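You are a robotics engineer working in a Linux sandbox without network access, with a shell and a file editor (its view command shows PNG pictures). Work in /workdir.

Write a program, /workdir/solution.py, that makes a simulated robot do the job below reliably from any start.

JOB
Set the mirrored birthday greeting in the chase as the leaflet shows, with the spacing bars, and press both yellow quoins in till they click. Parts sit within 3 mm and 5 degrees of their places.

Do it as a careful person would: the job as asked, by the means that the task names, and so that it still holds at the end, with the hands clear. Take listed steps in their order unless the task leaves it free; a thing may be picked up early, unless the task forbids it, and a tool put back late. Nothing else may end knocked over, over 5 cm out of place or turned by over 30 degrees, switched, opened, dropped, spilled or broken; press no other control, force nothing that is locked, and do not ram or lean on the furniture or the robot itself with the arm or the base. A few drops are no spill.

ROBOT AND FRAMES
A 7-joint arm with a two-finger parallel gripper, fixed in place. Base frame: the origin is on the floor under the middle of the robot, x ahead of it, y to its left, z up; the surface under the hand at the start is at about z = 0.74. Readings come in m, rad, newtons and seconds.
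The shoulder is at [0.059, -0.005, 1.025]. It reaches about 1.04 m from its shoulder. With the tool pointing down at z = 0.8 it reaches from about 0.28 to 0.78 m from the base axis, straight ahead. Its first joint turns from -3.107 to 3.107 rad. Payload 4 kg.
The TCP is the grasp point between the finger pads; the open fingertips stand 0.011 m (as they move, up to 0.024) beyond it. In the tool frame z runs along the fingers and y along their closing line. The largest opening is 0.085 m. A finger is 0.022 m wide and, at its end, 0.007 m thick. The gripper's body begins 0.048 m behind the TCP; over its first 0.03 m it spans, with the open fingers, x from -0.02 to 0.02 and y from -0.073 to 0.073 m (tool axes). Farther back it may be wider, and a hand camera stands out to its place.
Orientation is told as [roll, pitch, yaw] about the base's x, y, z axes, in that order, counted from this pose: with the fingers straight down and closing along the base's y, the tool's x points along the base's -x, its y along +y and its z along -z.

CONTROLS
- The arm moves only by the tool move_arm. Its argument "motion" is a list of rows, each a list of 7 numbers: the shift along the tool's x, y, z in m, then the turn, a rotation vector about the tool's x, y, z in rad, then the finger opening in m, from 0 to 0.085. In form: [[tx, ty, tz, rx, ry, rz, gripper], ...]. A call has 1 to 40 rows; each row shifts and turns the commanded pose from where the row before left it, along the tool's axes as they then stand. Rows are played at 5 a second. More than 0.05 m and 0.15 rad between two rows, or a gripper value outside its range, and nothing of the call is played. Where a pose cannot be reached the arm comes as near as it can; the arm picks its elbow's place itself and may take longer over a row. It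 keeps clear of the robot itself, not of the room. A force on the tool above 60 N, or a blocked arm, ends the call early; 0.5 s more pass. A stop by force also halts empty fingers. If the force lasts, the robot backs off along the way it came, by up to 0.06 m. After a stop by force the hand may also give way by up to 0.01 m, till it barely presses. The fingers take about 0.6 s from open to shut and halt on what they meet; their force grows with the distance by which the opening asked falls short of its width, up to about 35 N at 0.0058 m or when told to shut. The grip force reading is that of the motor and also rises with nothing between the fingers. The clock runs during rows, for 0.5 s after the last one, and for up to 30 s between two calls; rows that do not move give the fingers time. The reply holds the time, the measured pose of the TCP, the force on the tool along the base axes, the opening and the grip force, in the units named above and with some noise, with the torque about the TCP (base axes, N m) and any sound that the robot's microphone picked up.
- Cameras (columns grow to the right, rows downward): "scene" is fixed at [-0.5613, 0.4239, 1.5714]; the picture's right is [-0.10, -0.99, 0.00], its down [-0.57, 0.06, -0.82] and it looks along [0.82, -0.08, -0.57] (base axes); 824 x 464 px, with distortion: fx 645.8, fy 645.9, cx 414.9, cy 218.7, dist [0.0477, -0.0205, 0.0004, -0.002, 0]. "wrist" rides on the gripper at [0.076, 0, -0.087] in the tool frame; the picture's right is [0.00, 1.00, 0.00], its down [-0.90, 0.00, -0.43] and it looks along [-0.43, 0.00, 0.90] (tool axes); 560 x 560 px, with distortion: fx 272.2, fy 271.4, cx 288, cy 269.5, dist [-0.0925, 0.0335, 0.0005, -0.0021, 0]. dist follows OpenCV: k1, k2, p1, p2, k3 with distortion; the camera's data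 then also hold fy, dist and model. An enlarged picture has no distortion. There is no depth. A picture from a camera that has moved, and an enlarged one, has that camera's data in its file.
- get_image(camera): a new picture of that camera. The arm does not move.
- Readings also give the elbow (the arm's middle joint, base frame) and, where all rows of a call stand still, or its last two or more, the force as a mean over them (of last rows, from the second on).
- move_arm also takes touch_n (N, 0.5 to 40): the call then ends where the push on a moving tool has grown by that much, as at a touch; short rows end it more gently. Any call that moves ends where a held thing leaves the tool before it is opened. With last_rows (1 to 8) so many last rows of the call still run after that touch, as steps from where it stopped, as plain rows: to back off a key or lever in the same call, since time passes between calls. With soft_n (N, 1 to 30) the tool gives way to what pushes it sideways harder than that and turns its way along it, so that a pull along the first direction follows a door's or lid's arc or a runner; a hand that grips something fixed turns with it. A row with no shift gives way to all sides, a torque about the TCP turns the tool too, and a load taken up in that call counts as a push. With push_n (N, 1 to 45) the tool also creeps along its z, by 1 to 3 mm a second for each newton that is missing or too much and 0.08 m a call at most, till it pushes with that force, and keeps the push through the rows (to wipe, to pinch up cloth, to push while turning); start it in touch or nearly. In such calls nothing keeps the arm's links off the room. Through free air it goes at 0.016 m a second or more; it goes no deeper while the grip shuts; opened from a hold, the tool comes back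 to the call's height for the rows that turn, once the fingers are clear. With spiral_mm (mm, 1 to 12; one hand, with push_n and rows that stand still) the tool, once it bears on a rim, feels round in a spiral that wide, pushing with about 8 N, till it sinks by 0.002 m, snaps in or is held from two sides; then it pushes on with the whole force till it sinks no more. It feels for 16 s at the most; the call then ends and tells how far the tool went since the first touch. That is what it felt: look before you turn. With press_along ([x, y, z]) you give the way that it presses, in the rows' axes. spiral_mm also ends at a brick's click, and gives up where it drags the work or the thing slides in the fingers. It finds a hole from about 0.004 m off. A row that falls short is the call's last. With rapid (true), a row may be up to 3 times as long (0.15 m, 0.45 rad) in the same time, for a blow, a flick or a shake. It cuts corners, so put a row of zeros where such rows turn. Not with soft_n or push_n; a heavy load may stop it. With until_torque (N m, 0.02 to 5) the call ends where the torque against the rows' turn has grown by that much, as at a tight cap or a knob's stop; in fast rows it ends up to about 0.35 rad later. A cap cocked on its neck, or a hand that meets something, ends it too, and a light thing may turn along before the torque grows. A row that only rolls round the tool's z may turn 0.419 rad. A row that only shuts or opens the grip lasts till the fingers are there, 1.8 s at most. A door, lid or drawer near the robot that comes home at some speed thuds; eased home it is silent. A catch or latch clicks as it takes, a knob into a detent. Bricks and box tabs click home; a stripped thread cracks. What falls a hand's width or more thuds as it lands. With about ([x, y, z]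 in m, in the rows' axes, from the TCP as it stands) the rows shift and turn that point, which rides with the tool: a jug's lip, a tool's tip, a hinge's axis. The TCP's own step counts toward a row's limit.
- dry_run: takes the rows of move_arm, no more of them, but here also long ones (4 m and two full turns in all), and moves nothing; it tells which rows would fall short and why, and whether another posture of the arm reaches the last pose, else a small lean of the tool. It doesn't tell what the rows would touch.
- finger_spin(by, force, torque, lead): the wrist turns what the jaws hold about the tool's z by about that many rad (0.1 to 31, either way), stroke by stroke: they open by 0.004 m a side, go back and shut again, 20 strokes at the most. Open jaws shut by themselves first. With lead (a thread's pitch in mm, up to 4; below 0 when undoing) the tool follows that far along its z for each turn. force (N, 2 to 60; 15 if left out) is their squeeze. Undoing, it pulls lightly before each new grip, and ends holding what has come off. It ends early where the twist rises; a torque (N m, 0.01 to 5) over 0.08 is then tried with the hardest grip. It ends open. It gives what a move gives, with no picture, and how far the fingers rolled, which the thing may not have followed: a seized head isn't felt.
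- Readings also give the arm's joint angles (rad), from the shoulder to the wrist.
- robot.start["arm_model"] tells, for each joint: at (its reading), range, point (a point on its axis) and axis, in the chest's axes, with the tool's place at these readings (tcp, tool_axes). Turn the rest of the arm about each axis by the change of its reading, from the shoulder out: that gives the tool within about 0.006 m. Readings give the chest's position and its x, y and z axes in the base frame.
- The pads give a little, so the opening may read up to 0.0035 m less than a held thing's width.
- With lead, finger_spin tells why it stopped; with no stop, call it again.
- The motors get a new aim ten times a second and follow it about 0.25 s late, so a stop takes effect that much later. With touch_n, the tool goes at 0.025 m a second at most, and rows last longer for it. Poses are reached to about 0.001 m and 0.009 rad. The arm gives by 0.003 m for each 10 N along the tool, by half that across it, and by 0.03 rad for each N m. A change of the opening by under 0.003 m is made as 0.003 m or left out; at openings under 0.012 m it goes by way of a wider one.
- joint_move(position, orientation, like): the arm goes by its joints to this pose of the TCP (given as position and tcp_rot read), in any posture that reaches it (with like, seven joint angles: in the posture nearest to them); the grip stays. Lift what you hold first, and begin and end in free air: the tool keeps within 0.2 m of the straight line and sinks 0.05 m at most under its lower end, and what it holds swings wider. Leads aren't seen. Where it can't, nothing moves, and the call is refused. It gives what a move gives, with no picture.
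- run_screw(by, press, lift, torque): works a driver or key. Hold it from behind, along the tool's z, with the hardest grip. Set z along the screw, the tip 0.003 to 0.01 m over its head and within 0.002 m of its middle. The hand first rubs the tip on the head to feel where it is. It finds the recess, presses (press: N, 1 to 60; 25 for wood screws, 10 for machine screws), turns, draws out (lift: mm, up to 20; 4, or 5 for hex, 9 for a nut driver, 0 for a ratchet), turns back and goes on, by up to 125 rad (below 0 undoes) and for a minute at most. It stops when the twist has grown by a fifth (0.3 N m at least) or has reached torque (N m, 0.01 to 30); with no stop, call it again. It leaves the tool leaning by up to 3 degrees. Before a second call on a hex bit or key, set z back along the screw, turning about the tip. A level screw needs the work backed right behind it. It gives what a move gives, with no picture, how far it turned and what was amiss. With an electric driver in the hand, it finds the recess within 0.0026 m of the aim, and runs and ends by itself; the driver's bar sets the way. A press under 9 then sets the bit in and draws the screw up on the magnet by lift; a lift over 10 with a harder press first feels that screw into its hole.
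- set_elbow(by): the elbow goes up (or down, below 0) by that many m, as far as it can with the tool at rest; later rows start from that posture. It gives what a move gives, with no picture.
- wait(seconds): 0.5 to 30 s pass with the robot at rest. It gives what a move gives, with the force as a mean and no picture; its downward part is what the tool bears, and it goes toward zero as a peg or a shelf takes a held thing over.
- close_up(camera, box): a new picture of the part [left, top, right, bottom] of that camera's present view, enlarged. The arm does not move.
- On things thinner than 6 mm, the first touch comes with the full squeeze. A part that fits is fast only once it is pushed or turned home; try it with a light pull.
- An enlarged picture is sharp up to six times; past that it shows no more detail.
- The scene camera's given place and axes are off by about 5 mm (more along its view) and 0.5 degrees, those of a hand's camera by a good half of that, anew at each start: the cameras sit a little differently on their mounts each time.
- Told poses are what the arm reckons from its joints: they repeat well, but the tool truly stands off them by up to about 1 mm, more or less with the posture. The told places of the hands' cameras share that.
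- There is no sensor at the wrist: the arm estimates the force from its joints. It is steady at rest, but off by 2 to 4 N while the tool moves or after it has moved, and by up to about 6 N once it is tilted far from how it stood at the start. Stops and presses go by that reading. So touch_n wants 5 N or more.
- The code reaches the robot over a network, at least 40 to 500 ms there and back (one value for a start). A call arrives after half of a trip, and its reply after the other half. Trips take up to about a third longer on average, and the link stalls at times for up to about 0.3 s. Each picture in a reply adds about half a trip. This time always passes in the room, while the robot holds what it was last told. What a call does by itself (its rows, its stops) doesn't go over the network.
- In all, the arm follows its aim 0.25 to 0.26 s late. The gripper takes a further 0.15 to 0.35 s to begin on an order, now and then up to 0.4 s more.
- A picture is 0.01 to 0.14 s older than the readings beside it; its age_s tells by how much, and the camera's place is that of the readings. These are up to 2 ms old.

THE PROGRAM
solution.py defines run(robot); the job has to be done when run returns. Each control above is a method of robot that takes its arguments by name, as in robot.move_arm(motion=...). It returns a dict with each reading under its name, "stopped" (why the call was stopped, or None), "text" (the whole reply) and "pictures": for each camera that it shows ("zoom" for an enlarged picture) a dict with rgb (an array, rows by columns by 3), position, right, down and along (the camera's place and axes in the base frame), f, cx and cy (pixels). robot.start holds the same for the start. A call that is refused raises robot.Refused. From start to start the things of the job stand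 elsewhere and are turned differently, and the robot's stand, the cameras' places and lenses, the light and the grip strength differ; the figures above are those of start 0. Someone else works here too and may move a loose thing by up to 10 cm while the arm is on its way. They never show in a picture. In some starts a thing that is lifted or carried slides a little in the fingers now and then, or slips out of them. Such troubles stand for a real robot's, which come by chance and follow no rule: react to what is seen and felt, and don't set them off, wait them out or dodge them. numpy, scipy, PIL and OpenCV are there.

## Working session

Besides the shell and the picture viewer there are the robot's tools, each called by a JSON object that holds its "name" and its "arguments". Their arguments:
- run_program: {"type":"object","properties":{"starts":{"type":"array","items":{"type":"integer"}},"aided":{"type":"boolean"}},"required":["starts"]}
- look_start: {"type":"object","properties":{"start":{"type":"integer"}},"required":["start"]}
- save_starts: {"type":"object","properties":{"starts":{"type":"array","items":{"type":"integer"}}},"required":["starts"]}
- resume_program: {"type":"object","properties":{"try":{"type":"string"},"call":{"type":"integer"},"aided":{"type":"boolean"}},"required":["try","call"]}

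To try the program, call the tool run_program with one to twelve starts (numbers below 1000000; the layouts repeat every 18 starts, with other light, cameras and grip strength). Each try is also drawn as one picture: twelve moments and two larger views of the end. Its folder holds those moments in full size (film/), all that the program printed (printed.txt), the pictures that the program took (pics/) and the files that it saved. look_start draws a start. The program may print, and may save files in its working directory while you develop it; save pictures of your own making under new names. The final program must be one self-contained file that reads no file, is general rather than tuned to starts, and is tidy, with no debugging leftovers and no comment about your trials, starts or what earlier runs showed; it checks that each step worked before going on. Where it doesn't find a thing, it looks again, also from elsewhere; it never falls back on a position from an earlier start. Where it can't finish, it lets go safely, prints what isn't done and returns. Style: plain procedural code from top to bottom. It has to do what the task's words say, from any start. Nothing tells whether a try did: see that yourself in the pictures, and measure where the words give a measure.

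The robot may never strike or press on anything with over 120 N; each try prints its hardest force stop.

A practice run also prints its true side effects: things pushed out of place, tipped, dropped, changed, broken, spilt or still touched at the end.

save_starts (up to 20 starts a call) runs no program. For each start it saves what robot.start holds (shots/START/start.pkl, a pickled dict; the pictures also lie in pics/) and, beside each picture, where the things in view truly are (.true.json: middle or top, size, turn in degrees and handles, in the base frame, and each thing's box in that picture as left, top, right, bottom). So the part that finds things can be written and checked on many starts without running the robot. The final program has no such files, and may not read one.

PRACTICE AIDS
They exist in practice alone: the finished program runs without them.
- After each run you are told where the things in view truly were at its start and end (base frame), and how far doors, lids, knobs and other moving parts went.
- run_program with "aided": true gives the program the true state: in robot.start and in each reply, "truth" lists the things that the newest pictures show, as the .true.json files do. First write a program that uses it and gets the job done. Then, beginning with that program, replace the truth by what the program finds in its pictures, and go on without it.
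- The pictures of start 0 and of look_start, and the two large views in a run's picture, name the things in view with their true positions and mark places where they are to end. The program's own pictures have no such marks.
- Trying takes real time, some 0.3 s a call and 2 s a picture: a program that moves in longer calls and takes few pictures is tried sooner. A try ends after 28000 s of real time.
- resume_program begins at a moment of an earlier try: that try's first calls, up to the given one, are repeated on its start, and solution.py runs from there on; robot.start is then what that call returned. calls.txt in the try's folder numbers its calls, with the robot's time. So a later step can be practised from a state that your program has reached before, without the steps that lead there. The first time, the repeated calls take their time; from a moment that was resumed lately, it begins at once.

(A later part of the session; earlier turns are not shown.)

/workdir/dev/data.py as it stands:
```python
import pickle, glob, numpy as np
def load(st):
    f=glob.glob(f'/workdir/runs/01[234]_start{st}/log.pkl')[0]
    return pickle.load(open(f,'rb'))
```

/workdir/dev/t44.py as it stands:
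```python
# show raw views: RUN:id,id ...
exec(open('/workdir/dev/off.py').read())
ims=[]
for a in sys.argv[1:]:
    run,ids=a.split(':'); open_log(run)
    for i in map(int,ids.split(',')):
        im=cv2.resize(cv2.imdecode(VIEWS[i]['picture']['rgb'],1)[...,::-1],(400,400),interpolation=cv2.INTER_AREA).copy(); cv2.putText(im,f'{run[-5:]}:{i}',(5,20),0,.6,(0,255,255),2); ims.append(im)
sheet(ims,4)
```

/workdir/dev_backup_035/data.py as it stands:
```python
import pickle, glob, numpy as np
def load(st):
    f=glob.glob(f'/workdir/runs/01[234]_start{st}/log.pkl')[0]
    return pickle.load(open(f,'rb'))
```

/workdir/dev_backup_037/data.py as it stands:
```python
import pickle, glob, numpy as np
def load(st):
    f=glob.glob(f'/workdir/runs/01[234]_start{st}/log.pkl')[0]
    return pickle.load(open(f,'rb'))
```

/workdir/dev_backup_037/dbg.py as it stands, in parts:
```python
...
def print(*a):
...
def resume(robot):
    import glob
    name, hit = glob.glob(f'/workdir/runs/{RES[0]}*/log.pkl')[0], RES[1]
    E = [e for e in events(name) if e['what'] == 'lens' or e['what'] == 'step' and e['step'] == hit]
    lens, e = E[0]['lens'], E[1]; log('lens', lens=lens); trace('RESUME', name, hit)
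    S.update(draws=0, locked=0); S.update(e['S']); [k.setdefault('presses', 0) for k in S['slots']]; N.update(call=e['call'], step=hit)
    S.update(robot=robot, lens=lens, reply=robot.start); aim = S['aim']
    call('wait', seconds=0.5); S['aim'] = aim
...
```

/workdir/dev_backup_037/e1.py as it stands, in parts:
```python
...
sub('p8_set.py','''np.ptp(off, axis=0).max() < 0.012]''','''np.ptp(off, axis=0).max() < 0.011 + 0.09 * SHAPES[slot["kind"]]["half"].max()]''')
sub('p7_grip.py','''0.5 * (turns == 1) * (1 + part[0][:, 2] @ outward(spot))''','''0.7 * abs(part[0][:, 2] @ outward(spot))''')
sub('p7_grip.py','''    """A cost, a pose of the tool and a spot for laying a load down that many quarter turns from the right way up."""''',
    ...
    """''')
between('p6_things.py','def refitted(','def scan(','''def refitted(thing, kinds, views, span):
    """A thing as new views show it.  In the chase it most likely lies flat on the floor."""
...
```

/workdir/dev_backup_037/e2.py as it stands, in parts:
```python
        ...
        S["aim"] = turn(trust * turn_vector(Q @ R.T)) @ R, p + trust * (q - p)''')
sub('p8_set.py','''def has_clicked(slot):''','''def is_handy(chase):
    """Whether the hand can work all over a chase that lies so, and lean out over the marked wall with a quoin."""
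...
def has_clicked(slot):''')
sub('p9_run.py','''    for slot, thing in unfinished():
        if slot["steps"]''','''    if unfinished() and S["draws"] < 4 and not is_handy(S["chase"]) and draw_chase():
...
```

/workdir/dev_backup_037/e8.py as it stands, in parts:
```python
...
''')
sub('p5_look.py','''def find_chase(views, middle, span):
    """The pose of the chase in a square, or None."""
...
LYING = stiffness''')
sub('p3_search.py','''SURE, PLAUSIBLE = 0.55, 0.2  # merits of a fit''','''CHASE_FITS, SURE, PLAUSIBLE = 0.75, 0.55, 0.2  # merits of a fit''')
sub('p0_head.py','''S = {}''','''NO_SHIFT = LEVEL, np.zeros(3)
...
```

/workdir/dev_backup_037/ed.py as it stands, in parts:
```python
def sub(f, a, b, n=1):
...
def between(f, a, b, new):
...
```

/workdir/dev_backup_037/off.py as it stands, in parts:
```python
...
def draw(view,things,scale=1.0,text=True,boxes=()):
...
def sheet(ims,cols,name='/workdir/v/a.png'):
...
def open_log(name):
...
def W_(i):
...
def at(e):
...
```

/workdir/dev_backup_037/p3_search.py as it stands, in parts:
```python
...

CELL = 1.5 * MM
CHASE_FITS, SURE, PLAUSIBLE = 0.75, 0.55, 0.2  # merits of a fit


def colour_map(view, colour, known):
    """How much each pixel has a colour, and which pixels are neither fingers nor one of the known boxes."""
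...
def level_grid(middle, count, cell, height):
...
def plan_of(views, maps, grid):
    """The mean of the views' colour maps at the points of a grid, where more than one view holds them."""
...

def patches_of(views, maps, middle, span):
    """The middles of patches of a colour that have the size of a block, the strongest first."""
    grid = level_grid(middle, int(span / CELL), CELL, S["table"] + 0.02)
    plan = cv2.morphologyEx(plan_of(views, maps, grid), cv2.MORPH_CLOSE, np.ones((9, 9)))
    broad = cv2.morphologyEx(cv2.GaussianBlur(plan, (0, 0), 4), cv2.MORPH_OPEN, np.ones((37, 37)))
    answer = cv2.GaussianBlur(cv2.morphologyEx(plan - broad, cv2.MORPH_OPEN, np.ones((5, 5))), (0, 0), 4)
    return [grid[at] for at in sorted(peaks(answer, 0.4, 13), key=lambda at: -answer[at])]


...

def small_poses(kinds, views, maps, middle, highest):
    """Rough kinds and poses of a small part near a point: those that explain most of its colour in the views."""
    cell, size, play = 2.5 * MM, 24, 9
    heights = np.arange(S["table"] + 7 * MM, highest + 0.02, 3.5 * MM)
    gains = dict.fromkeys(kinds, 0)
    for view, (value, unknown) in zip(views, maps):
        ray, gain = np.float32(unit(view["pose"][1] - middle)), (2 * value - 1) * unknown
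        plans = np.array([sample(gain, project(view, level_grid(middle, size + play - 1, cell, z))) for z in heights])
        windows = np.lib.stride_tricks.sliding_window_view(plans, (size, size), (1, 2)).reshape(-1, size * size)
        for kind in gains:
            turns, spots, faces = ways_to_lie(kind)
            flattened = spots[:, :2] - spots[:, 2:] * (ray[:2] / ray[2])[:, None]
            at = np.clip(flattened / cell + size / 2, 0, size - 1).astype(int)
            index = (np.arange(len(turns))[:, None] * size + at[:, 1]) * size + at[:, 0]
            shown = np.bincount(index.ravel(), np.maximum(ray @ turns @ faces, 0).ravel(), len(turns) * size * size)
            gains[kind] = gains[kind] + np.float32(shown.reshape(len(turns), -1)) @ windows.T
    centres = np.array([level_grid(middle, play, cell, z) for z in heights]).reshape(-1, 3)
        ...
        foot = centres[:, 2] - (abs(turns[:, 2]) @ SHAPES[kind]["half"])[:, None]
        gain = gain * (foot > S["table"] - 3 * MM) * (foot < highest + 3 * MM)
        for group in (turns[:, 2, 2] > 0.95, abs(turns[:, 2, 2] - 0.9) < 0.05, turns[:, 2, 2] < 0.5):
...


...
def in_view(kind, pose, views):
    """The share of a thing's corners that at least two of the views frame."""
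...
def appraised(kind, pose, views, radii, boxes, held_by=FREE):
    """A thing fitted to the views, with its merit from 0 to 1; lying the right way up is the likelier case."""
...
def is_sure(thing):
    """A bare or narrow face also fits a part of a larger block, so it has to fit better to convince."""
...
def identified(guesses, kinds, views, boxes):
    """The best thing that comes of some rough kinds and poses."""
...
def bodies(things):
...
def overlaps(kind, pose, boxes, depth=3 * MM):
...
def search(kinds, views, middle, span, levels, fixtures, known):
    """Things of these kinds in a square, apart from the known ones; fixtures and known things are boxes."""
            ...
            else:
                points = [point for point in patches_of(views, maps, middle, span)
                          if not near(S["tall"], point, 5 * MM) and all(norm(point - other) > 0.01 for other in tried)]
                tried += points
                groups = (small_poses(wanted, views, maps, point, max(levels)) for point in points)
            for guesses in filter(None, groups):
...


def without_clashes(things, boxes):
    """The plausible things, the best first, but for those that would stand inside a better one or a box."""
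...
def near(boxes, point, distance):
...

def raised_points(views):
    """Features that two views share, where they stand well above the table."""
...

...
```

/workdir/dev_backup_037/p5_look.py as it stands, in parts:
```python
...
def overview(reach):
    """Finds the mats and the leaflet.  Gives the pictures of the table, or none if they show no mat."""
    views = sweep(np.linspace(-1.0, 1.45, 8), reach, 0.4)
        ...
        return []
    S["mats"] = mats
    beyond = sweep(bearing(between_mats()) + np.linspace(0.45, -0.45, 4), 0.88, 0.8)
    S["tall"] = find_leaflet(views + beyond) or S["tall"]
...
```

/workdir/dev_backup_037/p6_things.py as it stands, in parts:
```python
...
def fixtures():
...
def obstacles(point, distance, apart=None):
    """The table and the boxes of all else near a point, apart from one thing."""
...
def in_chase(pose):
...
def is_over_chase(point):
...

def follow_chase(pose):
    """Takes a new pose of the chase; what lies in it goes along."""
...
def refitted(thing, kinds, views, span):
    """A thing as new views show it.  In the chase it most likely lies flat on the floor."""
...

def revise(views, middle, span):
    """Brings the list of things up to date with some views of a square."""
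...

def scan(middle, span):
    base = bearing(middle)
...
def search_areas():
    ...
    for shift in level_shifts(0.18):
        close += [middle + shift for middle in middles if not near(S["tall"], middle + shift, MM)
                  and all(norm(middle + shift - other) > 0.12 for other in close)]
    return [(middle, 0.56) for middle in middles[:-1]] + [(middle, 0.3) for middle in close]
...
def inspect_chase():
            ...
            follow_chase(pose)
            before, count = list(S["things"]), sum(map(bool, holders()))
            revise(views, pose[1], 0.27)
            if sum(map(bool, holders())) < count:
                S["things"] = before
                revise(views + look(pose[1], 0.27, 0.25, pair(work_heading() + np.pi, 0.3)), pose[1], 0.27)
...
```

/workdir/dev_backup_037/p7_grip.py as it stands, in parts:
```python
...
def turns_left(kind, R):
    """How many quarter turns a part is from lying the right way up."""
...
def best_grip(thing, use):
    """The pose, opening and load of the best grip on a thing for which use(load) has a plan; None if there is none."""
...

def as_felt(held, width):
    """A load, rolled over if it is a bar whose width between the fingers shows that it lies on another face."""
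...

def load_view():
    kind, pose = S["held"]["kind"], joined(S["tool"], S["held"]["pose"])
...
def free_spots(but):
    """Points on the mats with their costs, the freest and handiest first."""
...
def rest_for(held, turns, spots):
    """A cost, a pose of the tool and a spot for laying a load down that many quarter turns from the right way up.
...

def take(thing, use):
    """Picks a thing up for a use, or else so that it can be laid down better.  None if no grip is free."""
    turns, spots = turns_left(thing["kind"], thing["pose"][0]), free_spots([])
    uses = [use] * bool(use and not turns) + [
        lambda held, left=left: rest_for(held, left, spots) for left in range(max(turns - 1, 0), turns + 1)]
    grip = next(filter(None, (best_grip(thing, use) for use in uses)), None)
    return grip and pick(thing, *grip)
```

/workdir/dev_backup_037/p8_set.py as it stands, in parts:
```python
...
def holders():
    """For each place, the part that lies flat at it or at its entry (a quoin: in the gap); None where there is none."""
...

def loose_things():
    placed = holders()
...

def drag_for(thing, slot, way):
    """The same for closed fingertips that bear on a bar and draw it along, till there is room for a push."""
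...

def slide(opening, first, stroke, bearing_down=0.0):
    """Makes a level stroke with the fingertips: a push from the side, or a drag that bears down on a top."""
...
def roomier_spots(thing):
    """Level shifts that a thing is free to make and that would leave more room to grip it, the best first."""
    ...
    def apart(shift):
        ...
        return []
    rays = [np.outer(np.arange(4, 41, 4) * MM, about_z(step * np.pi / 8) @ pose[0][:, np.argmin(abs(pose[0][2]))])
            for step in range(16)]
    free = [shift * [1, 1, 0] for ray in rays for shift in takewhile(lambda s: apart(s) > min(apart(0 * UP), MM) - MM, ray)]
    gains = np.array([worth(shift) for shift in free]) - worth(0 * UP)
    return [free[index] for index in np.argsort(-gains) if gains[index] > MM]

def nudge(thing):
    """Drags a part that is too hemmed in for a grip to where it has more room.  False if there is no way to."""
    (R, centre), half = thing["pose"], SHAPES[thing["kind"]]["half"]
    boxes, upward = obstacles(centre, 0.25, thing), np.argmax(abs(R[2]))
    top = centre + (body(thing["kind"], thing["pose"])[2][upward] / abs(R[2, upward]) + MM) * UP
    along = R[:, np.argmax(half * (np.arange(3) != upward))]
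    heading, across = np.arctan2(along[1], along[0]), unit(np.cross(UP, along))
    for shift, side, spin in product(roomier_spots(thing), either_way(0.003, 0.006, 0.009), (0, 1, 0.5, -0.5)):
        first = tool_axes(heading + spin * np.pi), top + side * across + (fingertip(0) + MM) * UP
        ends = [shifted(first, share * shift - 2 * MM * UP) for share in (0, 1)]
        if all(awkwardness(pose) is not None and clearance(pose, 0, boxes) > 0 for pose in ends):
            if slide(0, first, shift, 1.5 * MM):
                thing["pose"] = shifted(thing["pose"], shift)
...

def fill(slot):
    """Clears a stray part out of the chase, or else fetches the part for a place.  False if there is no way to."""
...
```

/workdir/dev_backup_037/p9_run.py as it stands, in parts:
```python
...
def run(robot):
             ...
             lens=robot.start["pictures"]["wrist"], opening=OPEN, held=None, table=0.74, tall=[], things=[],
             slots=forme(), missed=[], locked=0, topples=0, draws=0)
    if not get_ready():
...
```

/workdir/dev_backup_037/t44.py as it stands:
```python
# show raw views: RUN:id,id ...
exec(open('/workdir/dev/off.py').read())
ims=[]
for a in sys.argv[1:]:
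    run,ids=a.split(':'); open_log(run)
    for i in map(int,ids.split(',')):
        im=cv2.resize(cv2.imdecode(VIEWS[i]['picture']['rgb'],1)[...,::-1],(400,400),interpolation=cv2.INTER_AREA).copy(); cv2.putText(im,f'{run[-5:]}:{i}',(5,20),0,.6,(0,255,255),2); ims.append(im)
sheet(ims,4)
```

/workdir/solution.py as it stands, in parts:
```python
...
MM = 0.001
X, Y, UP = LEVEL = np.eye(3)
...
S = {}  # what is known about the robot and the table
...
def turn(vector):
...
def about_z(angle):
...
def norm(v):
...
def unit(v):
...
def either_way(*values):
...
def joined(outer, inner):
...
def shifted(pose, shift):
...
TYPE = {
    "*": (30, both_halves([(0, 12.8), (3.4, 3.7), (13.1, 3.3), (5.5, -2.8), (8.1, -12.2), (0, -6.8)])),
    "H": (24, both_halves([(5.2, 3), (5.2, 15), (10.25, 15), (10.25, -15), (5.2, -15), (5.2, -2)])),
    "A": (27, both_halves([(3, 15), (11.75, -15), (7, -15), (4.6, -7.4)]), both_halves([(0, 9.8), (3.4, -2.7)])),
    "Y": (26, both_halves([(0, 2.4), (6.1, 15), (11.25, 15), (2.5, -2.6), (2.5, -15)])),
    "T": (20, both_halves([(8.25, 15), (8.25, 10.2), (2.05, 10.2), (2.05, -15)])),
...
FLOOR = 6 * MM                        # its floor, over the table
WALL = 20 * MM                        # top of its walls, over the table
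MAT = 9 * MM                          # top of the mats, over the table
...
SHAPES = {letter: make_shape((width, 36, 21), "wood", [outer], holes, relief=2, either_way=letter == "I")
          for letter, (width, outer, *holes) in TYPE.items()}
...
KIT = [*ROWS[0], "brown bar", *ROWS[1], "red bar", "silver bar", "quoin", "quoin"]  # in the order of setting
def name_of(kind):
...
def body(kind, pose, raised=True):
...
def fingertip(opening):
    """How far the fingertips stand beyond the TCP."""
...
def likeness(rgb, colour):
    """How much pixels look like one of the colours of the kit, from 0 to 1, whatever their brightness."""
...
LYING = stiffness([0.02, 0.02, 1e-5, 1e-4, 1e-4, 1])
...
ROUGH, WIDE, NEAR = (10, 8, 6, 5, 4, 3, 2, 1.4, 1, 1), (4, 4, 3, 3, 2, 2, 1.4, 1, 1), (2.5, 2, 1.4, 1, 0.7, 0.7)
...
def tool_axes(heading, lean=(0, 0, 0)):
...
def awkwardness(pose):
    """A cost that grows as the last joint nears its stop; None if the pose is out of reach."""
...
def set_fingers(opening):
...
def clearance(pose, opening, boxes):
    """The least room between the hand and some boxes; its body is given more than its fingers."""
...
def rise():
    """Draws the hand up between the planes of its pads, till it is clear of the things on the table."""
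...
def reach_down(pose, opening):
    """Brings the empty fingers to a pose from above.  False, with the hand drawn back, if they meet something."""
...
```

```bash
cd /workdir/dev && cat ed.py && cat > e21.py <<'E'
from ed import *
# the floor beyond the table
sub('p3_search.py','''def raised_points(views):''','''def find_floor(views, middle, span):
    """Points at the table's height past its edge: those of broad areas that are neither bright grey nor green."""
    cell, maps = span / 400, []
    grid = level_grid(middle, 400, cell, S["table"])
    for view in views:
        bright = view["image"].mean(-1) > 0.5 * np.percentile(view["image"], 90)
        table = np.maximum(bright * likeness(view["image"], "grey"), likeness(view["image"], "green"))
        maps.append((1 - table, view["mask"]))
    floor = cv2.morphologyEx(np.uint8(plan_of(views, maps, grid) > 0.4), cv2.MORPH_CLOSE, np.ones((3, 3)))
    disc = cv2.getStructuringElement(cv2.MORPH_ELLIPSE, (2 * int(0.1 / cell) + 1,) * 2)
    return grid[cv2.morphologyEx(floor, cv2.MORPH_OPEN, disc) > 0]


def raised_points(views):''')
sub('p5_look.py','''    """Finds the mats and the leaflet.  Gives''','''    """Finds the mats, the floor and the leaflet.  Gives''')
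sub('p5_look.py','''    S["mats"] = mats
''','''    S["mats"], S["floor"] = mats, find_floor(views, 0.4 * X + 0.1 * Y, 1.9)
''')
sub('p6_things.py','''def follow_chase(pose):''','''def is_on_table(point):
    """Whether a point is over the part of the table that the job takes up."""
    return bool(near(fixtures(), point, 0.17)) and norm((S["floor"] - point)[:, :2]).min(initial=1) > 5 * MM


def follow_chase(pose):''')
between('p6_things.py','def revise(views','def scan(','''def lying_on_type(kinds, views, middle, span, known):
    """Missing bars and quoins that lie on the parts in the chase, where these would hide them from a search."""
    found = []
    for kind in sorted(set(kinds) - set(TYPE)):
        own = [thing for thing in known if thing["kind"] == kind]
        if len(own) < KIT.count(kind):
            beneath = fixtures() + bodies(thing for thing in known if thing["kind"] != kind)
            found += search([kind], views, middle, span, S["table"] + np.array([WALL, WALL + 0.009]), beneath, bodies(own))
    return [thing for thing in found if thing["merit"] > 0.35]


def overlooked(views):
    """Wooden parts at places that were worked on and seem empty, since they were hidden for a while or misread."""
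    found = []
    for slot, holder in zip(S["slots"], holders()):
        kind, pose = slot["kind"], joined(S["chase"], (LEVEL, slot["place"]))
        if slot["steps"] and not holder and SHAPES[kind]["colour"] in ("wood", "brown"):
            others = [box for box in bodies(S["things"]) if not overlaps(kind, pose, [box])]
            found.append(appraised(kind, pose, views, WIDE, fixtures() + others, LYING))
    return [dict(thing, merit=thing["merit"] + 0.2) for thing in found if thing["merit"] > 0.4]


def clear_of(things, others):
    return [thing for thing in things if not overlaps(thing["kind"], thing["pose"], bodies(others), 4 * MM)]


def revise(views, middle, span):
    """Brings the list of things up to date with some views of a square."""
    if len(views) < 2:
        return
    at_chase, kept, again = is_over_chase(middle), [], []
    kinds = [kind for kind, holder in zip(KIT, holders()) if at_chase or not holder]
    for thing in S["things"]:
        centre = thing["pose"][1]
        seen = (in_view(thing["kind"], thing["pose"], views) > 0.7 and abs(centre - middle)[:2].max() < span / 2
                and is_over_chase(centre) <= at_chase)
        (again if seen else kept).append(refitted(thing, kinds, views, span) if seen else thing)
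    sure = list(filter(is_sure, again))
    kept = clear_of(kept, sure)
    kinds = [kind for kind in kinds if "bar" not in kind
             or not any(thing["kind"] == kind and thing["merit"] > 0.4 for thing in kept + sure)]
    levels = S["table"] + np.array([FLOOR, FLOOR + 0.023] if at_chase else [0, MAT])
    again += search(kinds, views, middle, span, levels, fixtures(), bodies(kept + sure))
    if at_chase:
        likely = [thing for thing in kept + again if thing["merit"] > 0.4]
        again += lying_on_type(kinds, views, middle, span, likely)
    again = [thing for thing in again if is_sure(thing) or is_on_table(thing["pose"][1])]
    S["things"] = kept + without_clashes(again, fixtures() + S["tall"] + bodies(kept))
    if at_chase:
        found = overlooked(views)
        S["things"] = clear_of(S["things"], found) + found


''')
sub('p6_things.py','''        close += [middle + shift for middle in middles if not near(S["tall"], middle + shift, MM)
                  and all(norm(middle + shift - other) > 0.12 for other in close)]''','''        close += [point for middle in middles for point in [middle + shift] if is_on_table(point)
                  and not near(S["tall"], point, MM) and all(norm(point - other) > 0.12 for other in close)]''')
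# roll by feel
between('p7_grip.py','def as_felt(','def load_view(','''def is_rolled(held, width):
    """Whether the width of a bar between the fingers shows that it lies on another face than it seemed to."""
    other = 2 * np.sort(SHAPES[held["kind"]]["half"])[:2].sum() - held["width"]
    return "bar" in held["kind"] and abs(width - other) < abs(width - held["width"]) - 0.5 * MM


def pick(thing, pose, opening, held):
    """Takes a thing and lifts it.  False, with the hand empty, if it wasn't there or didn't lie as expected."""
    if reach_down(pose, opening):
        width = set_fingers(0)
        rolled = is_rolled(held, width)
        if not rolled and -4.5 * MM < width - held["width"] < 2 * MM + 0.014 * held["askew"]:
            S["things"] = [other for other in S["things"] if other is not thing]
            S["held"] = held
            rise()
            return bool(S["held"])
        set_fingers(opening)
        rise()
        if rolled:
            quarter = turn(np.pi / 2 * LEVEL[np.argmax(SHAPES[held["kind"]]["half"])])
            thing["pose"] = thing["pose"][0] @ quarter, thing["pose"][1]
            return False
    print(f"The grip on the {name_of(held['kind'])} missed.")
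    S["missed"].append(pose)
    return False


''')
s=open('p7_grip.py').read(); s=s[:s.index('def take(thing')]+'''def take(thing, use):
    """Picks a thing up for a use, or else so that it can be laid down better.  None if no grip is free."""
    for _ in range(2):  # the fingers may find that it lies otherwise than it looked
        pose, spots = thing["pose"], free_spots([])
        turns = turns_left(thing["kind"], pose[0])
        uses = [use] * bool(use and not turns) + [
            lambda held, left=left: rest_for(held, left, spots) for left in range(max(turns - 1, 0), turns + 1)]
        grip = next(filter(None, (best_grip(thing, use) for use in uses)), None)
        taken = grip and pick(thing, *grip)
        if thing["pose"] is pose:
            break
    return taken
'''; open('p7_grip.py','w').write(s)
# drags
between('p8_set.py','def drag_for(','def slide(','''def drag_from(thing, shift):
    """A pose of the closed fingertips over the top of a thing, with room to draw it by a level shift; else None."""
    R, centre, half = body(thing["kind"], thing["pose"])
    boxes, upward = obstacles(centre, 0.25, thing), np.argmax(abs(R[2]))
    over = centre + (half[upward] / abs(R[2, upward]) + fingertip(0) + 2 * MM) * UP
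    along = (R * half)[:, np.argmax(half * (np.arange(3) != upward))]
    heading, across = np.arctan2(along[1], along[0]), unit(np.cross(UP, along))
    shares = either_way(0.4, 0.7) if abs(unit(shift) @ unit(along)) > 0.95 else [0]
    for share, side, spins in product(shares, either_way(0.003, 0.006, 0.009), ((0, 1), (0.5, -0.5))):
        options = []
        for spin in spins:
            first = tool_axes(heading + spin * np.pi), over + share * along + side * across
            ends = [shifted(first, part * shift - 2 * MM * UP) for part in (0, 1)]
            if all(awkwardness(pose) is not None and clearance(pose, 0, boxes) > 0 for pose in ends):
                options.append((awkwardness(ends[0]), first))
        if options:
            return min(options, key=lambda option: option[0])[1]
    return None


def drag_for(thing, slot, way):
    """The same as a push, for a drag on a long bar: lengthwise to its place, across till there is room for a push."""
    length = (slot["place"] - in_chase(thing["pose"])[1]) @ way - 7 * MM * way[1]
    stroke = length * S["chase"][0] @ way
    first = SHAPES[slot["kind"]]["half"][0] > 0.05 and length > MM + 2 * MM * way[0] and drag_from(thing, stroke)
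    return (0, first, stroke, length) if first else None


''')
between('p8_set.py','def nudge(','def fill(','''def nudge(thing):
    """Drags a part that is too hemmed in for a grip to where it has more room.  False if there is no way to."""
    for shift in roomier_spots(thing):
        first = drag_from(thing, shift)
        if first:
            if slide(0, first, shift, 1.5 * MM):
                thing["pose"] = shifted(thing["pose"], shift)
            return True
    return False


''')
between('p8_set.py','    rays = [np.outer','    gains = np.array([worth','''    level, least = pose[0][:, np.argmin(abs(pose[0][2]))] * [1, 1, 0], min(apart(0 * UP), MM) - MM
    rays = [np.outer(np.arange(4, 41, 4) * MM, about_z(step * np.pi / 8) @ level) for step in range(16)]
    free = [shift for ray in rays for shift in takewhile(lambda shift: apart(shift) > least, ray)]
''')
E
python3 e21.py && ./mk.sh dbg.py j_drop.py && cat mk.sh && python3 -c "import ast;ast.parse(open('/workdir/solution.py').read())" && awk 'length>120{print FILENAME": "FNR}' p[0-9]_*.py; grep -n "STEP" /workdir/runs/037_start30001/trace.txt | tail -8 | cut -c1-120;  grep -n "STEP" /workdir/runs/037_start30007/trace.txt | tail -12 | cut -c1-120
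```

```text
def sub(f, a, b, n=1):
    f = '/workdir/dev/' + f
    s = open(f).read(); assert s.count(a) >= 1, (f, a); assert n != 1 or s.count(a) == 1, (f, a, s.count(a)); open(f, 'w').write(s.replace(a, b))
def between(f, a, b, new):
    f = '/workdir/dev/' + f
    s = open(f).read(); i = s.index(a); j = s.index(b, i) if b else len(s); open(f, 'w').write(s[:i] + new + s[j:])
2083 /workdir/solution.py
#!/bin/bash
cd /workdir/dev
cat $(ls p[0-9]_*.py) "$@" > /workdir/solution.py && python3 -m py_compile /workdir/solution.py && wc -l /workdir/solution.py
p6_things.py: 73
1360:STEP 56 call 1056 slot 18 quoin None None cpu 119
1383:STEP 57 call 1069 slot 18 quoin None None cpu 123
1407:STEP 58 call 1084 slot 18 quoin None None cpu 127
1435:STEP 59 call 1104 slot 9 I None None cpu 132
2180:STEP 60 call 1901 slot 9 I None None cpu 203
2197:STEP 61 call 1918 slot 9 I None None cpu 208
2802:STEP 62 call 2598 slot 9 I None None cpu 274
2815:STEP 63 call 2610 slot 9 I None None cpu 277
1227:STEP 49 call 947 slot 17 silver bar sil:0.63 in(1.5,-36.6,3.0) y-0.5 t0 [ 1.44 -4.02 -0.01] cpu 128
1244:STEP 50 call 962 slot 17 silver bar None None cpu 132
1261:STEP 51 call 974 slot 17 silver bar None None cpu 138
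1289:STEP 52 call 995 slot 17 silver bar sil:1.02 in(0.1,-49.6,3.0) y0.2 t0 [  0.1  -16.53  -0.02] cpu 141
1302:STEP 53 call 1004 slot 17 silver bar sil:1.05 in(-0.0,-41.0,3.0) y-3.3 t0 [ -0.61 -13.14  -0.02] cpu 142
1313:STEP 54 call 1012 slot 18 quoin None None cpu 144
1342:STEP 55 call 1032 slot 1 H None None cpu 150
1377:STEP 56 call 1061 slot 9 I None None cpu 156
1493:STEP 57 call 1212 slot 9 I None None cpu 171
1615:STEP 58 call 1368 slot 8 B B:0.33 in(85.1,-8.1,7.2) y-0.8 t9 [-4.33  0.13 -1.1 ] cpu 186
1734:STEP 59 call 1519 slot 8 B None None cpu 202
1750:STEP 60 call 1534 slot 9 I None None cpu 206
```

```bash
cd /workdir/dev && python3 - <<'E'
from ed import *
sub('p6_things.py','''    found = []
    for kind in sorted(set(kinds) - set(TYPE)):''','''    found, levels = [], S["table"] + np.array([WALL, FLOOR + 0.023])
    for kind in sorted(set(kinds) - set(TYPE)):''')
sub('p6_things.py','''S["table"] + np.array([WALL, WALL + 0.009]), beneath''','''levels, beneath''')
E
cat > t49.py <<'E'
# replay chase revisions: RUN first_call last_call
exec(open('/workdir/dev/off.py').read())
def told(t):
    R,c=in_chase(t['pose']); return f"{t['kind'][:3]}:{t.get('merit',0):.2f}({c[0]*1e3:.0f},{c[1]*1e3:.0f},{c[2]*1e3:.0f})y{np.degrees(np.arctan2(R[1,0],R[0,0])):.0f}t{np.degrees(np.arccos(np.clip(R[2,2],-1,1))):.0f}"
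open_log(sys.argv[1]); S.update([e for e in EV if e['what']=='step'][0]['S']); FL=find_floor([W_(i) for i in range(8)],0.4*X+0.1*Y,1.9); ims=[]
for e in EV:
    if e['what']=='revise' and int(sys.argv[2])<=e['call']<=int(sys.argv[3]):
        at(e); S['floor']=FL
        if not is_over_chase(e['middle']): continue
        V=[W_(i) for i in e['ids']]; t0=time.process_time(); revise(V,e['middle'],e['span'])
        H=holders(); print(e['call'],e['ids'],f'{time.process_time()-t0:.1f}s',''.join(s['kind'][0] if h else '_' for s,h in zip(S['slots'],H)),[told(t) for t in loose_things() if is_over_chase(t['pose'][1])])
        ims.append(draw(V[0],S['things'],500/V[0]['image'].shape[0]))
sheet(ims[-6:],3)
E
python3 t49.py 037_start30001 1060 1110; cp /workdir/v/a.png /workdir/v/b.png; python3 t49.py 037_start30000 805 890; python3 t49.py 037_start30007 1020 1540
```

```text
1069 [308, 309] 1.5s *HAPPY*bBIRTHDAYrs__ ['quo:0.52(95,-35,19)y-173t1']
1074 [310, 311] 1.3s *HAPPY*bBIRTHDAYrs__ ['quo:0.81(90,-36,19)y-173t1']
1084 [312, 313] 1.7s *HAPPY*bBIRTHDAYrs__ ['quo:0.76(83,-38,21)y-138t111']
1089 [314, 315] 0.8s *HAPPY*bBIRTHDAYrs__ ['quo:0.84(83,-39,21)y-139t30']
1099 [316, 317] 1.3s *HAPPY*bB_RTHDAYrs__ []
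1104 [316, 317, 318, 319] 1.9s *HAPPY*bB_RTHDAYrs__ []
811 [240, 241] 2.4s *HAPPY*_BIRT________ ['Y:0.56(-26,-3,11)y145t82']
819 [242, 243] 2.0s *HAPPY*_BIRT________ ['R:0.54(-26,-2,15)y-164t101']
823 [244, 245] 1.5s *HAPPY*_BIRT________ ['P:0.47(-25,-4,14)y-10t159']
827 [244, 245, 246, 247] 2.5s *HAPPY*_BIRT________ ['P:0.55(-25,-3,18)y-86t98']
831 [244, 245, 246, 247, 248, 249] 3.3s *HAPPY*_BIRT________ ['B:0.56(-25,-3,18)y-86t98']
842 [251, 252] 1.6s *HAPPY*bBIRT________ []
846 [253, 254] 2.1s *HAPPY*bBIRT________ []
874 [267, 268] 1.3s *HAPPY*bBIRT________ []
878 [269, 270] 2.0s *HAPPY*bBIRT________ []
889 [271, 272] 1.1s *HAPPY*bBIRT________ []
1025 [291, 292] 2.4s *HAPPY*bBIRTHDAYrs__ ['quo:0.55(51,16,23)y0t91']
1032 [291, 292, 293, 294] 4.3s *HAPPY*bBIRTHDAYrs__ ['quo:0.62(51,15,23)y0t91']
1037 [295, 296] 0.6s *HAPPY*bBIRTHDAYrs__ ['quo:0.67(52,16,22)y0t97']
1042 [295, 296, 297, 298] 0.9s *HAPPY*bBIRTHDAYrs__ ['quo:0.77(52,15,23)y0t57']
1054 [300, 301] 1.6s *HAPPY*b_IRTHDAYrs__ ['B:0.35(85,-8,8)y-0t8']
1061 [300, 301, 302, 303] 2.0s *HAPPY*bBIRTHDAYrs__ []
1102 [320, 321] 2.2s *HAPPY*bBIRTHDAYrs__ []
1205 [370, 371] 1.7s *HAPPY*b_IRTHDAYrs__ []
1212 [370, 371, 372, 373] 2.1s *HAPPY*bBIRTHDAYrs__ []
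1254 [390, 391] 2.1s *HAPPY*b_IRTHDAYrs__ []
1368 [441, 442] 1.5s *HAPPY*bBIRTHDAYrs__ []
1429 [467, 468] 1.9s *HAPPY*b_IRTHDAYrs__ []
1519 [510, 511] 1.6s *HAPPY*b_IRTHDAYrs__ []
1523 [512, 513] 0.3s *HAPPY*bBIRTHDAYrs__ []
1527 [514, 515] 1.7s *HAPPY*b_IRTHDAYrs__ []
1534 [514, 515, 516, 517] 2.5s *HAPPY*bBIRTHDAYrs__ []
```

```bash
cd /workdir/dev && python3 t44.py 037_start30001:316,317,318,319 037_start30007:300,301,390,391; sed -n '1407,1436p' /workdir/runs/037_start30001/trace.txt | cut -c1-190
```

```text
STEP 58 call 1084 slot 18 quoin None None cpu 127
       1085 move 23 t 2404.2 p [415.2 262.4 876.8] F [1.1, 1.4, 0.8] w 0.0852 j [ 0.5  -0.52]  
       1087 move 10 t 2407.3 p [ -9.8 -13.9 125.9] F [1.4, 1.6, 1.4] w 0.0852 j [ 0.48 -0.75]  
       1088 set_ 0 t 2408.6 p [ -9.5 -13.9 126.1] F [1.5, 1.0, 1.0] w 0.0852 j [ 0.38 -0.81]  
    revise [314, 315] 0.15 0.6s 23 > 23 T:0.96 in(31.7,-8.7,6.5) y-0.1 t0 | I:0.92 in(70.7,-8.8,6.5) y180.0 t0 | R:0.89 in(53.1,-8.7,6.5) y-0.1 t0 | B:0.88 in(87.7,-8.7,6.5) y0.0 t0 | quo:0.
  examine quo:0.84 in(83.4,-38.5,21.0) y-138.5 t30
  pick quo:0.84 in(83.4,-38.5,21.0) y-138.5 t30 lean 22 w 16 open 28 askew 0 tip [-0.   0.   3.5]
       1090 move 7 t 2413.5 p [ 95.7 -45.9  59.1] F [1.6, 2.1, 0.8] w 0.0284 j [-0.16 -0.16]  
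       1091 move 5 touch_n=7 t 2415.2 p [ 92.3 -43.2  46.8] F [0.6, 2.0, 1.1] w 0.0284 j [-0.16 -0.16]  
       1092 move 3 t 2417.0 p [ 92.5 -43.2  46.9] F [0.5, 2.3, 1.8] w 0.016 j [-0.16 -0.16]  
       1093 move 6 t 2418.9 p [104.2 -52.   85.7] F [0.6, 2.2, 1.2] w 0.016 j [-0.15 -0.17]  
  picked True
  take True
  DROP quoin 5 26
PRINT The quoin slipped out of the fingers.
       1094 move 26 t 2424.9 p [ 32.8 -56.2  57.1] F [2.0, 1.2, 1.9] w 0.0 j [0.07 0.41]  
  enter False
  lay_aside None
       1095 move 10 t 2427.8 p [549.3 430.  912.7] F [1.0, 0.4, 0.5] w 0.0852 j [-0.48  1.32]  
       1096 set_ 0 t 2429.1 p [549.6 430.  912.8] F [0.8, 1.2, 0.8] w 0.0852 j [-0.38  1.35]  
       1098 move 10 t 2432.4 p [430.7 338.1 913.2] F [1.2, 1.5, 0.2] w 0.0852 j [-0.41  1.28]  
    chase [ 0.06 -0.22] -0.03
    revise [316, 317] 0.27 1.0s 23 > 21 red:1.15 in(-89.0,15.2,3.0) y-180.0 t0 | *:1.08 in(-65.6,39.9,6.5) y-0.0 t0 | Y:1.05 in(-37.6,39.9,6.5) y-0.5 t0 | Y:1.03 in(-67.6,-8.2,6.5) y0.1 t0 |
       1100 move 28 t 2440.1 p [374.9 412.  914.2] F [0.5, 0.7, 0.7] w 0.0852 j [ 0.39 -1.63]  
       1102 move 10 t 2443.3 p [493.4 502.6 913.6] F [0.4, 0.0, 0.8] w 0.0852 j [ 0.36 -1.65]  
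       1103 set_ 0 t 2444.3 p [493.4 502.5 913.7] F [0.4, 0.0, 0.9] w 0.0852 j [ 0.36 -1.65]  
    revise [316, 317, 318, 319] 0.27 1.8s 23 > 21 red:1.14 in(-89.0,15.2,3.0) y-180.0 t0 | *:1.04 in(-65.6,39.8,6.5) y0.0 t0 | P:1.03 in(-14.1,39.8,6.5) y-0.2 t0 | Y:1.02 in(-37.6,39.8,6.5) 
  inspect_chase True
STEP 59 call 1104 slot 9 I None None cpu 132
       1105 move 29 t 2453.1 p [ 87.2 646.1 851.3] F [1.9, 1.1, 0.2] w 0.0852 j [-0.34  0.68]  
```

View /workdir/v/a.png

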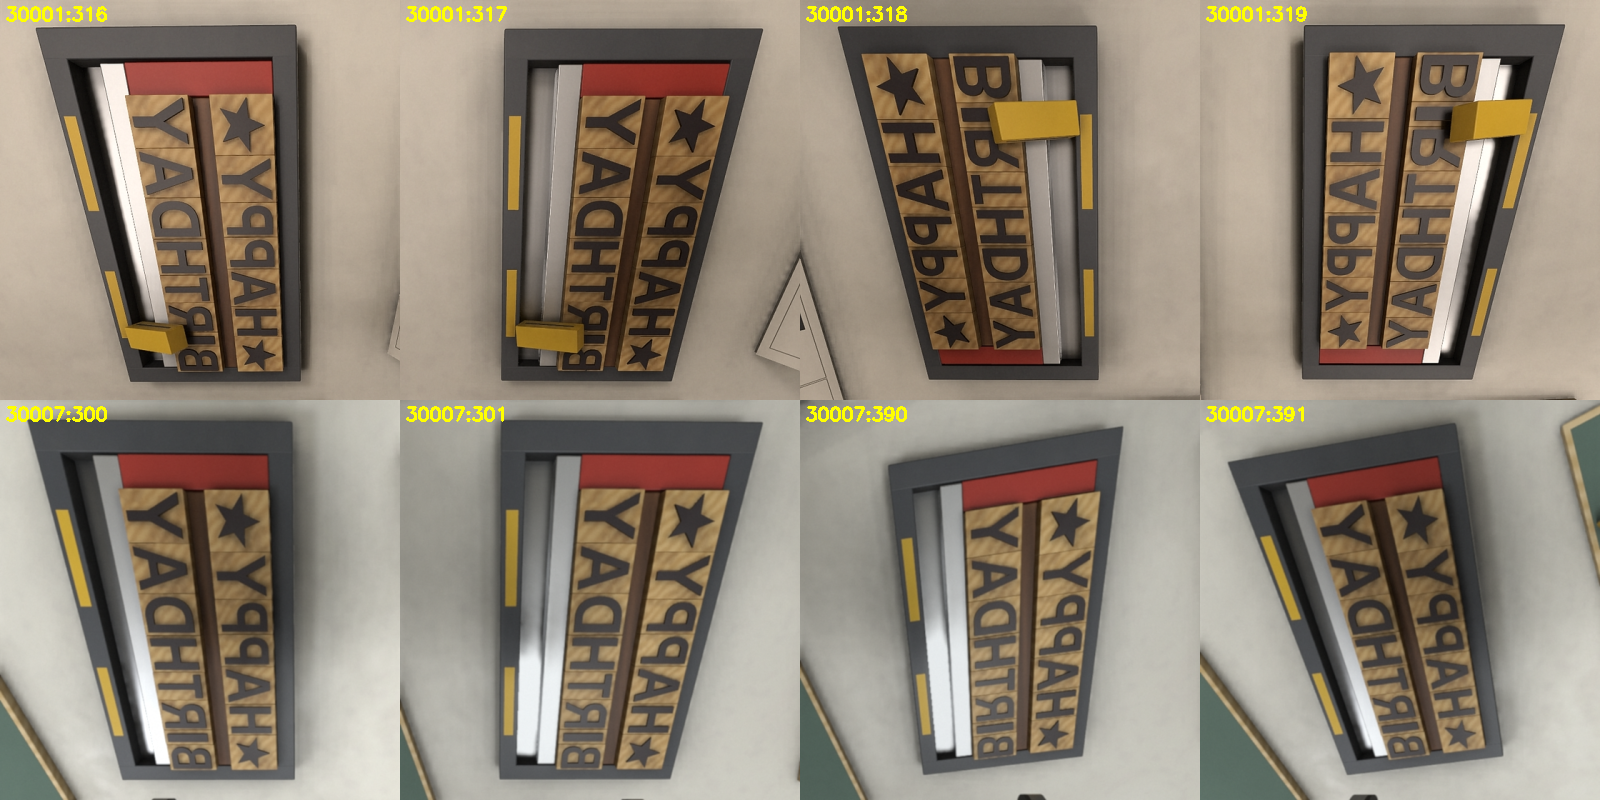

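```bash
cd /workdir/dev && cat > t50.py <<'E'
exec(open('/workdir/dev/off.py').read())
def told(t):
    R,c=in_chase(t['pose']); return f"{t['kind'][:3]}:{t.get('merit',0):.2f}({c[0]*1e3:.0f},{c[1]*1e3:.0f},{c[2]*1e3:.0f})y{np.degrees(np.arctan2(R[1,0],R[0,0])):.0f}t{np.degrees(np.arccos(np.clip(R[2,2],-1,1))):.0f}"
open_log('037_start30001')
for e in EV:
    if e['what']=='revise' and 1099<=e['call']<=1104:
        at(e); V=[W_(i) for i in e['ids']]
        print([told(t) for t in S['things'] if t['kind']=='quoin'])
        maps=[colour_map(v,'yellow',[]) for v in V]
        for h in (0,0.01,0.02):
            S['table']+=h; P=patches_of(V,maps,e['middle'],e['span']); S['table']-=h
            print(h,[in_chase((LEVEL,p))[1]*1e3 for p in P])
            for p in P:
                G=small_poses(['quoin'],V,maps,p,S['table']+FLOOR+0.023)
                boxes=fixtures()+bodies(t for t in S['things'] if t['kind']!='quoin')
                print('   ',[told(dict(kind=k,pose=q)) for k,q in G],'->',told(identified(G,['quoin'],V,boxes)))
E
python3 t50.py
```

```text
['quo:0.54(271,-174,-1)y122t1', 'quo:0.55(45,-49,7)y0t17']
0 [array([ 71.58, -45.88,   9.99])]
    ['quo:0.00(71,-42,11)y83t180', 'quo:0.00(75,-42,4)y95t24', 'quo:0.00(71,-42,11)y83t0'] -> quo:0.40(71,-39,15)y84t107
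0.01 [array([ 67.09, -44.35,  19.99])]
    ['quo:0.00(72,-42,7)y83t180', 'quo:0.00(74,-43,4)y95t24', 'quo:0.00(72,-42,7)y83t0'] -> quo:0.40(71,-38,14)y84t169
0.02 [array([ 64.17, -30.83,  29.99]), array([-44.3 , -59.59,  30.  ])]
    ['quo:0.00(69,-41,14)y83t180', 'quo:0.00(71,-39,11)y95t24', 'quo:0.00(69,-41,14)y83t0'] -> quo:0.75(67,-36,21)y98t85
    ['quo:0.00(-42,-74,32)y53t0', 'quo:0.00(-42,-74,-3)y53t0', 'quo:0.00(-42,-74,-3)y53t0'] -> quo:0.00(-44,-73,30)y44t3
['quo:0.54(271,-174,-1)y122t1', 'quo:0.55(45,-49,7)y0t17']
0 [array([ 69.15, -51.56,   9.99])]
    ['quo:0.00(70,-43,11)y83t180', 'quo:0.00(69,-39,14)y95t24', 'quo:0.00(70,-43,11)y83t0'] -> quo:0.77(67,-36,22)y98t94
0.01 [array([ 67.09, -44.35,  19.99])]
    ['quo:0.00(70,-40,11)y83t180', 'quo:0.00(68,-35,18)y99t24', 'quo:0.00(70,-40,11)y83t0'] -> quo:0.77(67,-36,22)y98t94
0.02 [array([ 65.08, -29.64,  29.99]), array([-42.2, -59.3,  30. ])]
    ['quo:0.00(69,-42,14)y83t90', 'quo:0.00(68,-38,18)y99t24', 'quo:0.00(69,-42,14)y83t0'] -> quo:0.77(67,-36,22)y98t86
    ['quo:0.00(-40,-73,32)y53t0', 'quo:0.00(-40,-73,-3)y53t0', 'quo:0.00(-40,-73,-3)y53t0'] -> quo:0.00(-42,-71,32)y40t8
```

```bash
cd /workdir/dev && cat > t51.py <<'E'
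exec(open('/workdir/dev/off.py').read())
def told(t):
    R,c=in_chase(t['pose']); return f"{t['kind'][:3]}:{t.get('merit',0):.2f}({c[0]*1e3:.0f},{c[1]*1e3:.0f},{c[2]*1e3:.0f})y{np.degrees(np.arctan2(R[1,0],R[0,0])):.0f}t{np.degrees(np.arccos(np.clip(R[2,2],-1,1))):.0f}"
open_log('037_start30001'); S.update([e for e in EV if e['what']=='step'][0]['S']); FL=find_floor([W_(i) for i in range(8)],0.4*X+0.1*Y,1.9)
_l,_s=lying_on_type,search
def search(*a):
    r=_s(*a); print('  search',a[0] if len(a[0])<3 else 'all',[told(t) for t in r]); return r
def lying_on_type(kinds,views,middle,span,known):
    print('  known quoins',[told(t) for t in known if t['kind']=='quoin']); return _l(kinds,views,middle,span,known)
for e in EV:
    if e['what']=='revise' and 1099<=e['call']<=1104:
        at(e); S['floor']=FL; revise([W_(i) for i in e['ids']],e['middle'],e['span']); print([told(t) for t in loose_things()])
E
python3 t51.py; grep -n "def lying_on_type" -A 10 p6_things.py
```

```text
  search all ['quo:0.37(71,-38,14)y84t169', '*:0.00(59,-77,-7)y54t5']
  known quoins ['quo:0.54(271,-174,-1)y122t1']
  search ['quoin'] ['quo:0.37(71,-38,14)y84t169']
['Y:0.24(479,-310,4)y96t170', 'A:0.36(-449,-245,4)y-172t170', 'quo:0.54(271,-174,-1)y122t1', 'D:0.23(178,-56,17)y-173t10']
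  search all ['quo:0.51(67,-39,19)y95t85', '*:0.00(62,-76,-7)y53t10']
  known quoins ['quo:0.54(271,-174,-1)y122t1', 'quo:0.51(67,-39,19)y95t85']
['Y:0.24(479,-310,4)y96t170', 'A:0.36(-449,-245,4)y-172t170', 'quo:0.54(271,-174,-1)y122t1', 'D:0.23(178,-56,17)y-173t10']
66:def lying_on_type(kinds, views, middle, span, known):
67-    """Missing bars and quoins that lie on the parts in the chase, where these would hide them from a search."""
68-    found, levels = [], S["table"] + np.array([WALL, FLOOR + 0.023])
69-    for kind in sorted(set(kinds) - set(TYPE)):
70-        own = [thing for thing in known if thing["kind"] == kind]
71-        if len(own) < KIT.count(kind):
72-            beneath = fixtures() + bodies(thing for thing in known if thing["kind"] != kind)
73-            found += search([kind], views, middle, span, levels, beneath, bodies(own))
74-    return [thing for thing in found if thing["merit"] > 0.35]
75-
76-
```

```bash
cd /workdir/dev && cat > e22.py <<'E'
from ed import *
sub('p3_search.py','''def patches_of(views, maps, middle, span):''','''def patches_of(views, maps, middle, span, lowest):''')
sub('p3_search.py','''int(span / CELL), CELL, S["table"] + 0.02)''','''int(span / CELL), CELL, lowest + 0.02)''')
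sub('p3_search.py','''def small_poses(kinds, views, maps, middle, highest):''','''def small_poses(kinds, views, maps, middle, lowest, highest):''')
sub('p3_search.py','''np.arange(S["table"] + 7 * MM, highest''','''np.arange(lowest + 7 * MM, highest''')
sub('p3_search.py','''(foot > S["table"] - 3 * MM)''','''(foot > lowest - 3 * MM)''')
sub('p3_search.py','''    found = []
    for colour in ("red", "brown", "yellow", "wood", "grey"):''','''    found, lowest = [], max(min(levels) - FLOOR, S["table"])
    for colour in COLOURS:''')
sub('p3_search.py','''in patches_of(views, maps, middle, span)
''','''in patches_of(views, maps, middle, span, lowest)
''')
sub('p3_search.py','''maps, point, max(levels))''','''maps, point, lowest, max(levels))''')
sub('p3_search.py','''CELL = 1.5 * MM
''','''CELL = 1.5 * MM
COLOURS = "red", "brown", "yellow", "wood", "grey"
''')
between('p6_things.py','def lying_on_type(','def overlooked(','''def lying_on_top(views, middle, span):
    """Missing parts that lie on the walls of the chase or on what is set, where a search easily passes them over."""
    found, levels = [], S["table"] + np.array([WALL, FLOOR + 0.023])
    for colour in COLOURS:
        kinds = [kind for kind in KIT if SHAPES[kind]["colour"] == colour]
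        alike = bodies(thing for thing in S["things"] if thing["kind"] in kinds and thing["merit"] > 0.35)
        others = bodies(thing for thing in S["things"] if thing["kind"] not in kinds)
        if len(alike) < len(kinds):
            found += search(kinds, views, middle, span, levels, fixtures() + others, alike)
    return [thing for thing in found if thing["merit"] > 0.35 and is_over_chase(thing["pose"][1])]


''')
sub('p6_things.py','''for thing in found if thing["merit"] > 0.4]''','''for thing in found if thing["merit"] > 0.3]''')
sub('p6_things.py','''    if at_chase:
        likely = [thing for thing in kept + again if thing["merit"] > 0.4]
        again += lying_on_type(kinds, views, middle, span, likely)
''','')
sub('p6_things.py','''        S["things"] = clear_of(S["things"], found) + found
''','''        S["things"] = clear_of(S["things"], found) + found
        S["things"] += without_clashes(lying_on_top(views, middle, span), fixtures() + bodies(S["things"]))
''')
sub('p6_things.py','''            before, count = list(S["things"]), sum(map(bool, holders()))
            revise(views, pose[1], 0.27)
            if sum(map(bool, holders())) < count:
''','''            before, S["filled"] = list(S["things"]), max(S["filled"], count_filled())
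            revise(views, pose[1], 0.27)
            if count_filled() < S["filled"]:
''')
sub('p6_things.py','''            return True
        for pose in find_chase''','''            S["filled"] = max(S["filled"], count_filled())
            return True
        for pose in find_chase''')
sub('p8_set.py','''def loose_things():''','''def count_filled():
    return sum(map(bool, holders()))


def loose_things():''')
sub('p9_run.py','''missed=[], locked=0,''','''missed=[], filled=0, locked=0,''')
sub('dbg.py','''S.update(draws=0, locked=0)''','''S.update(draws=0, locked=0, filled=0, floor=np.zeros((0, 3)))''')
E
python3 e22.py && ./mk.sh dbg.py j_drop.py; awk 'length>120{print FILENAME": "FNR}' p[0-9]_*.py; python3 t49.py 037_start30001 1060 1110;  python3 t49.py 037_start30007 1020 1540;  python3 t49.py 037_start30000 785 850
```

```text
2088 /workdir/solution.py
1069 [308, 309] 1.6s *HAPPY*bBIRTHDAYrs__ ['quo:0.52(95,-35,19)y-173t1']
1074 [310, 311] 1.3s *HAPPY*bBIRTHDAYrs__ ['quo:0.81(90,-36,19)y-173t1']
1084 [312, 313] 1.9s *HAPPY*bBIRTHDAYrs__ ['quo:0.76(83,-38,21)y-138t111']
1089 [314, 315] 0.9s *HAPPY*bBIRTHDAYrs__ ['quo:0.84(83,-39,21)y-139t30']
1099 [316, 317] 1.5s *HAPPY*bB_RTHDAYrs__ ['quo:0.75(67,-36,21)y98t95']
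1104 [316, 317, 318, 319] 2.7s *HAPPY*bB_RTHDAYrs__ ['quo:0.77(67,-36,22)y98t94']
1025 [291, 292] 2.9s *HAPPY*bBIRTHDAYrs__ ['quo:0.55(51,16,23)y0t91']
1032 [291, 292, 293, 294] 5.3s *HAPPY*bBIRTHDAYrs__ ['quo:0.62(51,15,23)y0t91']
1037 [295, 296] 0.8s *HAPPY*bBIRTHDAYrs__ ['quo:0.67(52,16,22)y0t97']
1042 [295, 296, 297, 298] 1.0s *HAPPY*bBIRTHDAYrs__ ['quo:0.77(52,15,23)y0t57']
1054 [300, 301] 2.0s *HAPPY*bBIRTHDAYrs__ []
1061 [300, 301, 302, 303] 2.6s *HAPPY*bBIRTHDAYrs__ []
1102 [320, 321] 4.0s *HAPPY*bBIRTHDAYrs__ []
1205 [370, 371] 2.8s *HAPPY*bBIRTHDAYrs__ []
1212 [370, 371, 372, 373] 2.2s *HAPPY*bBIRTHDAYrs__ []
1254 [390, 391] 2.3s *HAPPY*bBIRTHDAYrs__ []
1368 [441, 442] 2.6s *HAPPY*bBIRTHDAYrs__ []
1429 [467, 468] 2.1s *HAPPY*bBIRTHDAYrs__ []
1519 [510, 511] 2.7s *HAPPY*bBIRTHDAYrs__ []
1523 [512, 513] 0.4s *HAPPY*bBIRTHDAYrs__ []
1527 [514, 515] 2.8s *HAPPY*bBIRTHDAYrs__ []
1534 [514, 515, 516, 517] 3.1s *HAPPY*bBIRTHDAYrs__ []
785 [232, 233] 3.1s *H_PPY*bBIRT________ []
791 [232, 233, 234, 235] 5.1s *H_PPY*bBIRT________ []
811 [240, 241] 2.8s *HAPPY*_BIRT________ ['Y:0.56(-26,-3,11)y145t82']
819 [242, 243] 2.5s *HAPPY*_BIRT________ ['R:0.54(-26,-2,15)y-164t101']
823 [244, 245] 1.8s *HAPPY*_BIRT________ ['P:0.47(-25,-4,14)y-10t159']
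827 [244, 245, 246, 247] 3.2s *HAPPY*_BIRT________ ['P:0.55(-25,-3,18)y-86t98']
831 [244, 245, 246, 247, 248, 249] 4.2s *HAPPY*_BIRT________ ['B:0.56(-25,-3,18)y-86t98']
842 [251, 252] 2.1s *HAPPY*bBIRT________ []
846 [253, 254] 2.4s *HAPPY*bBIRT________ []
```

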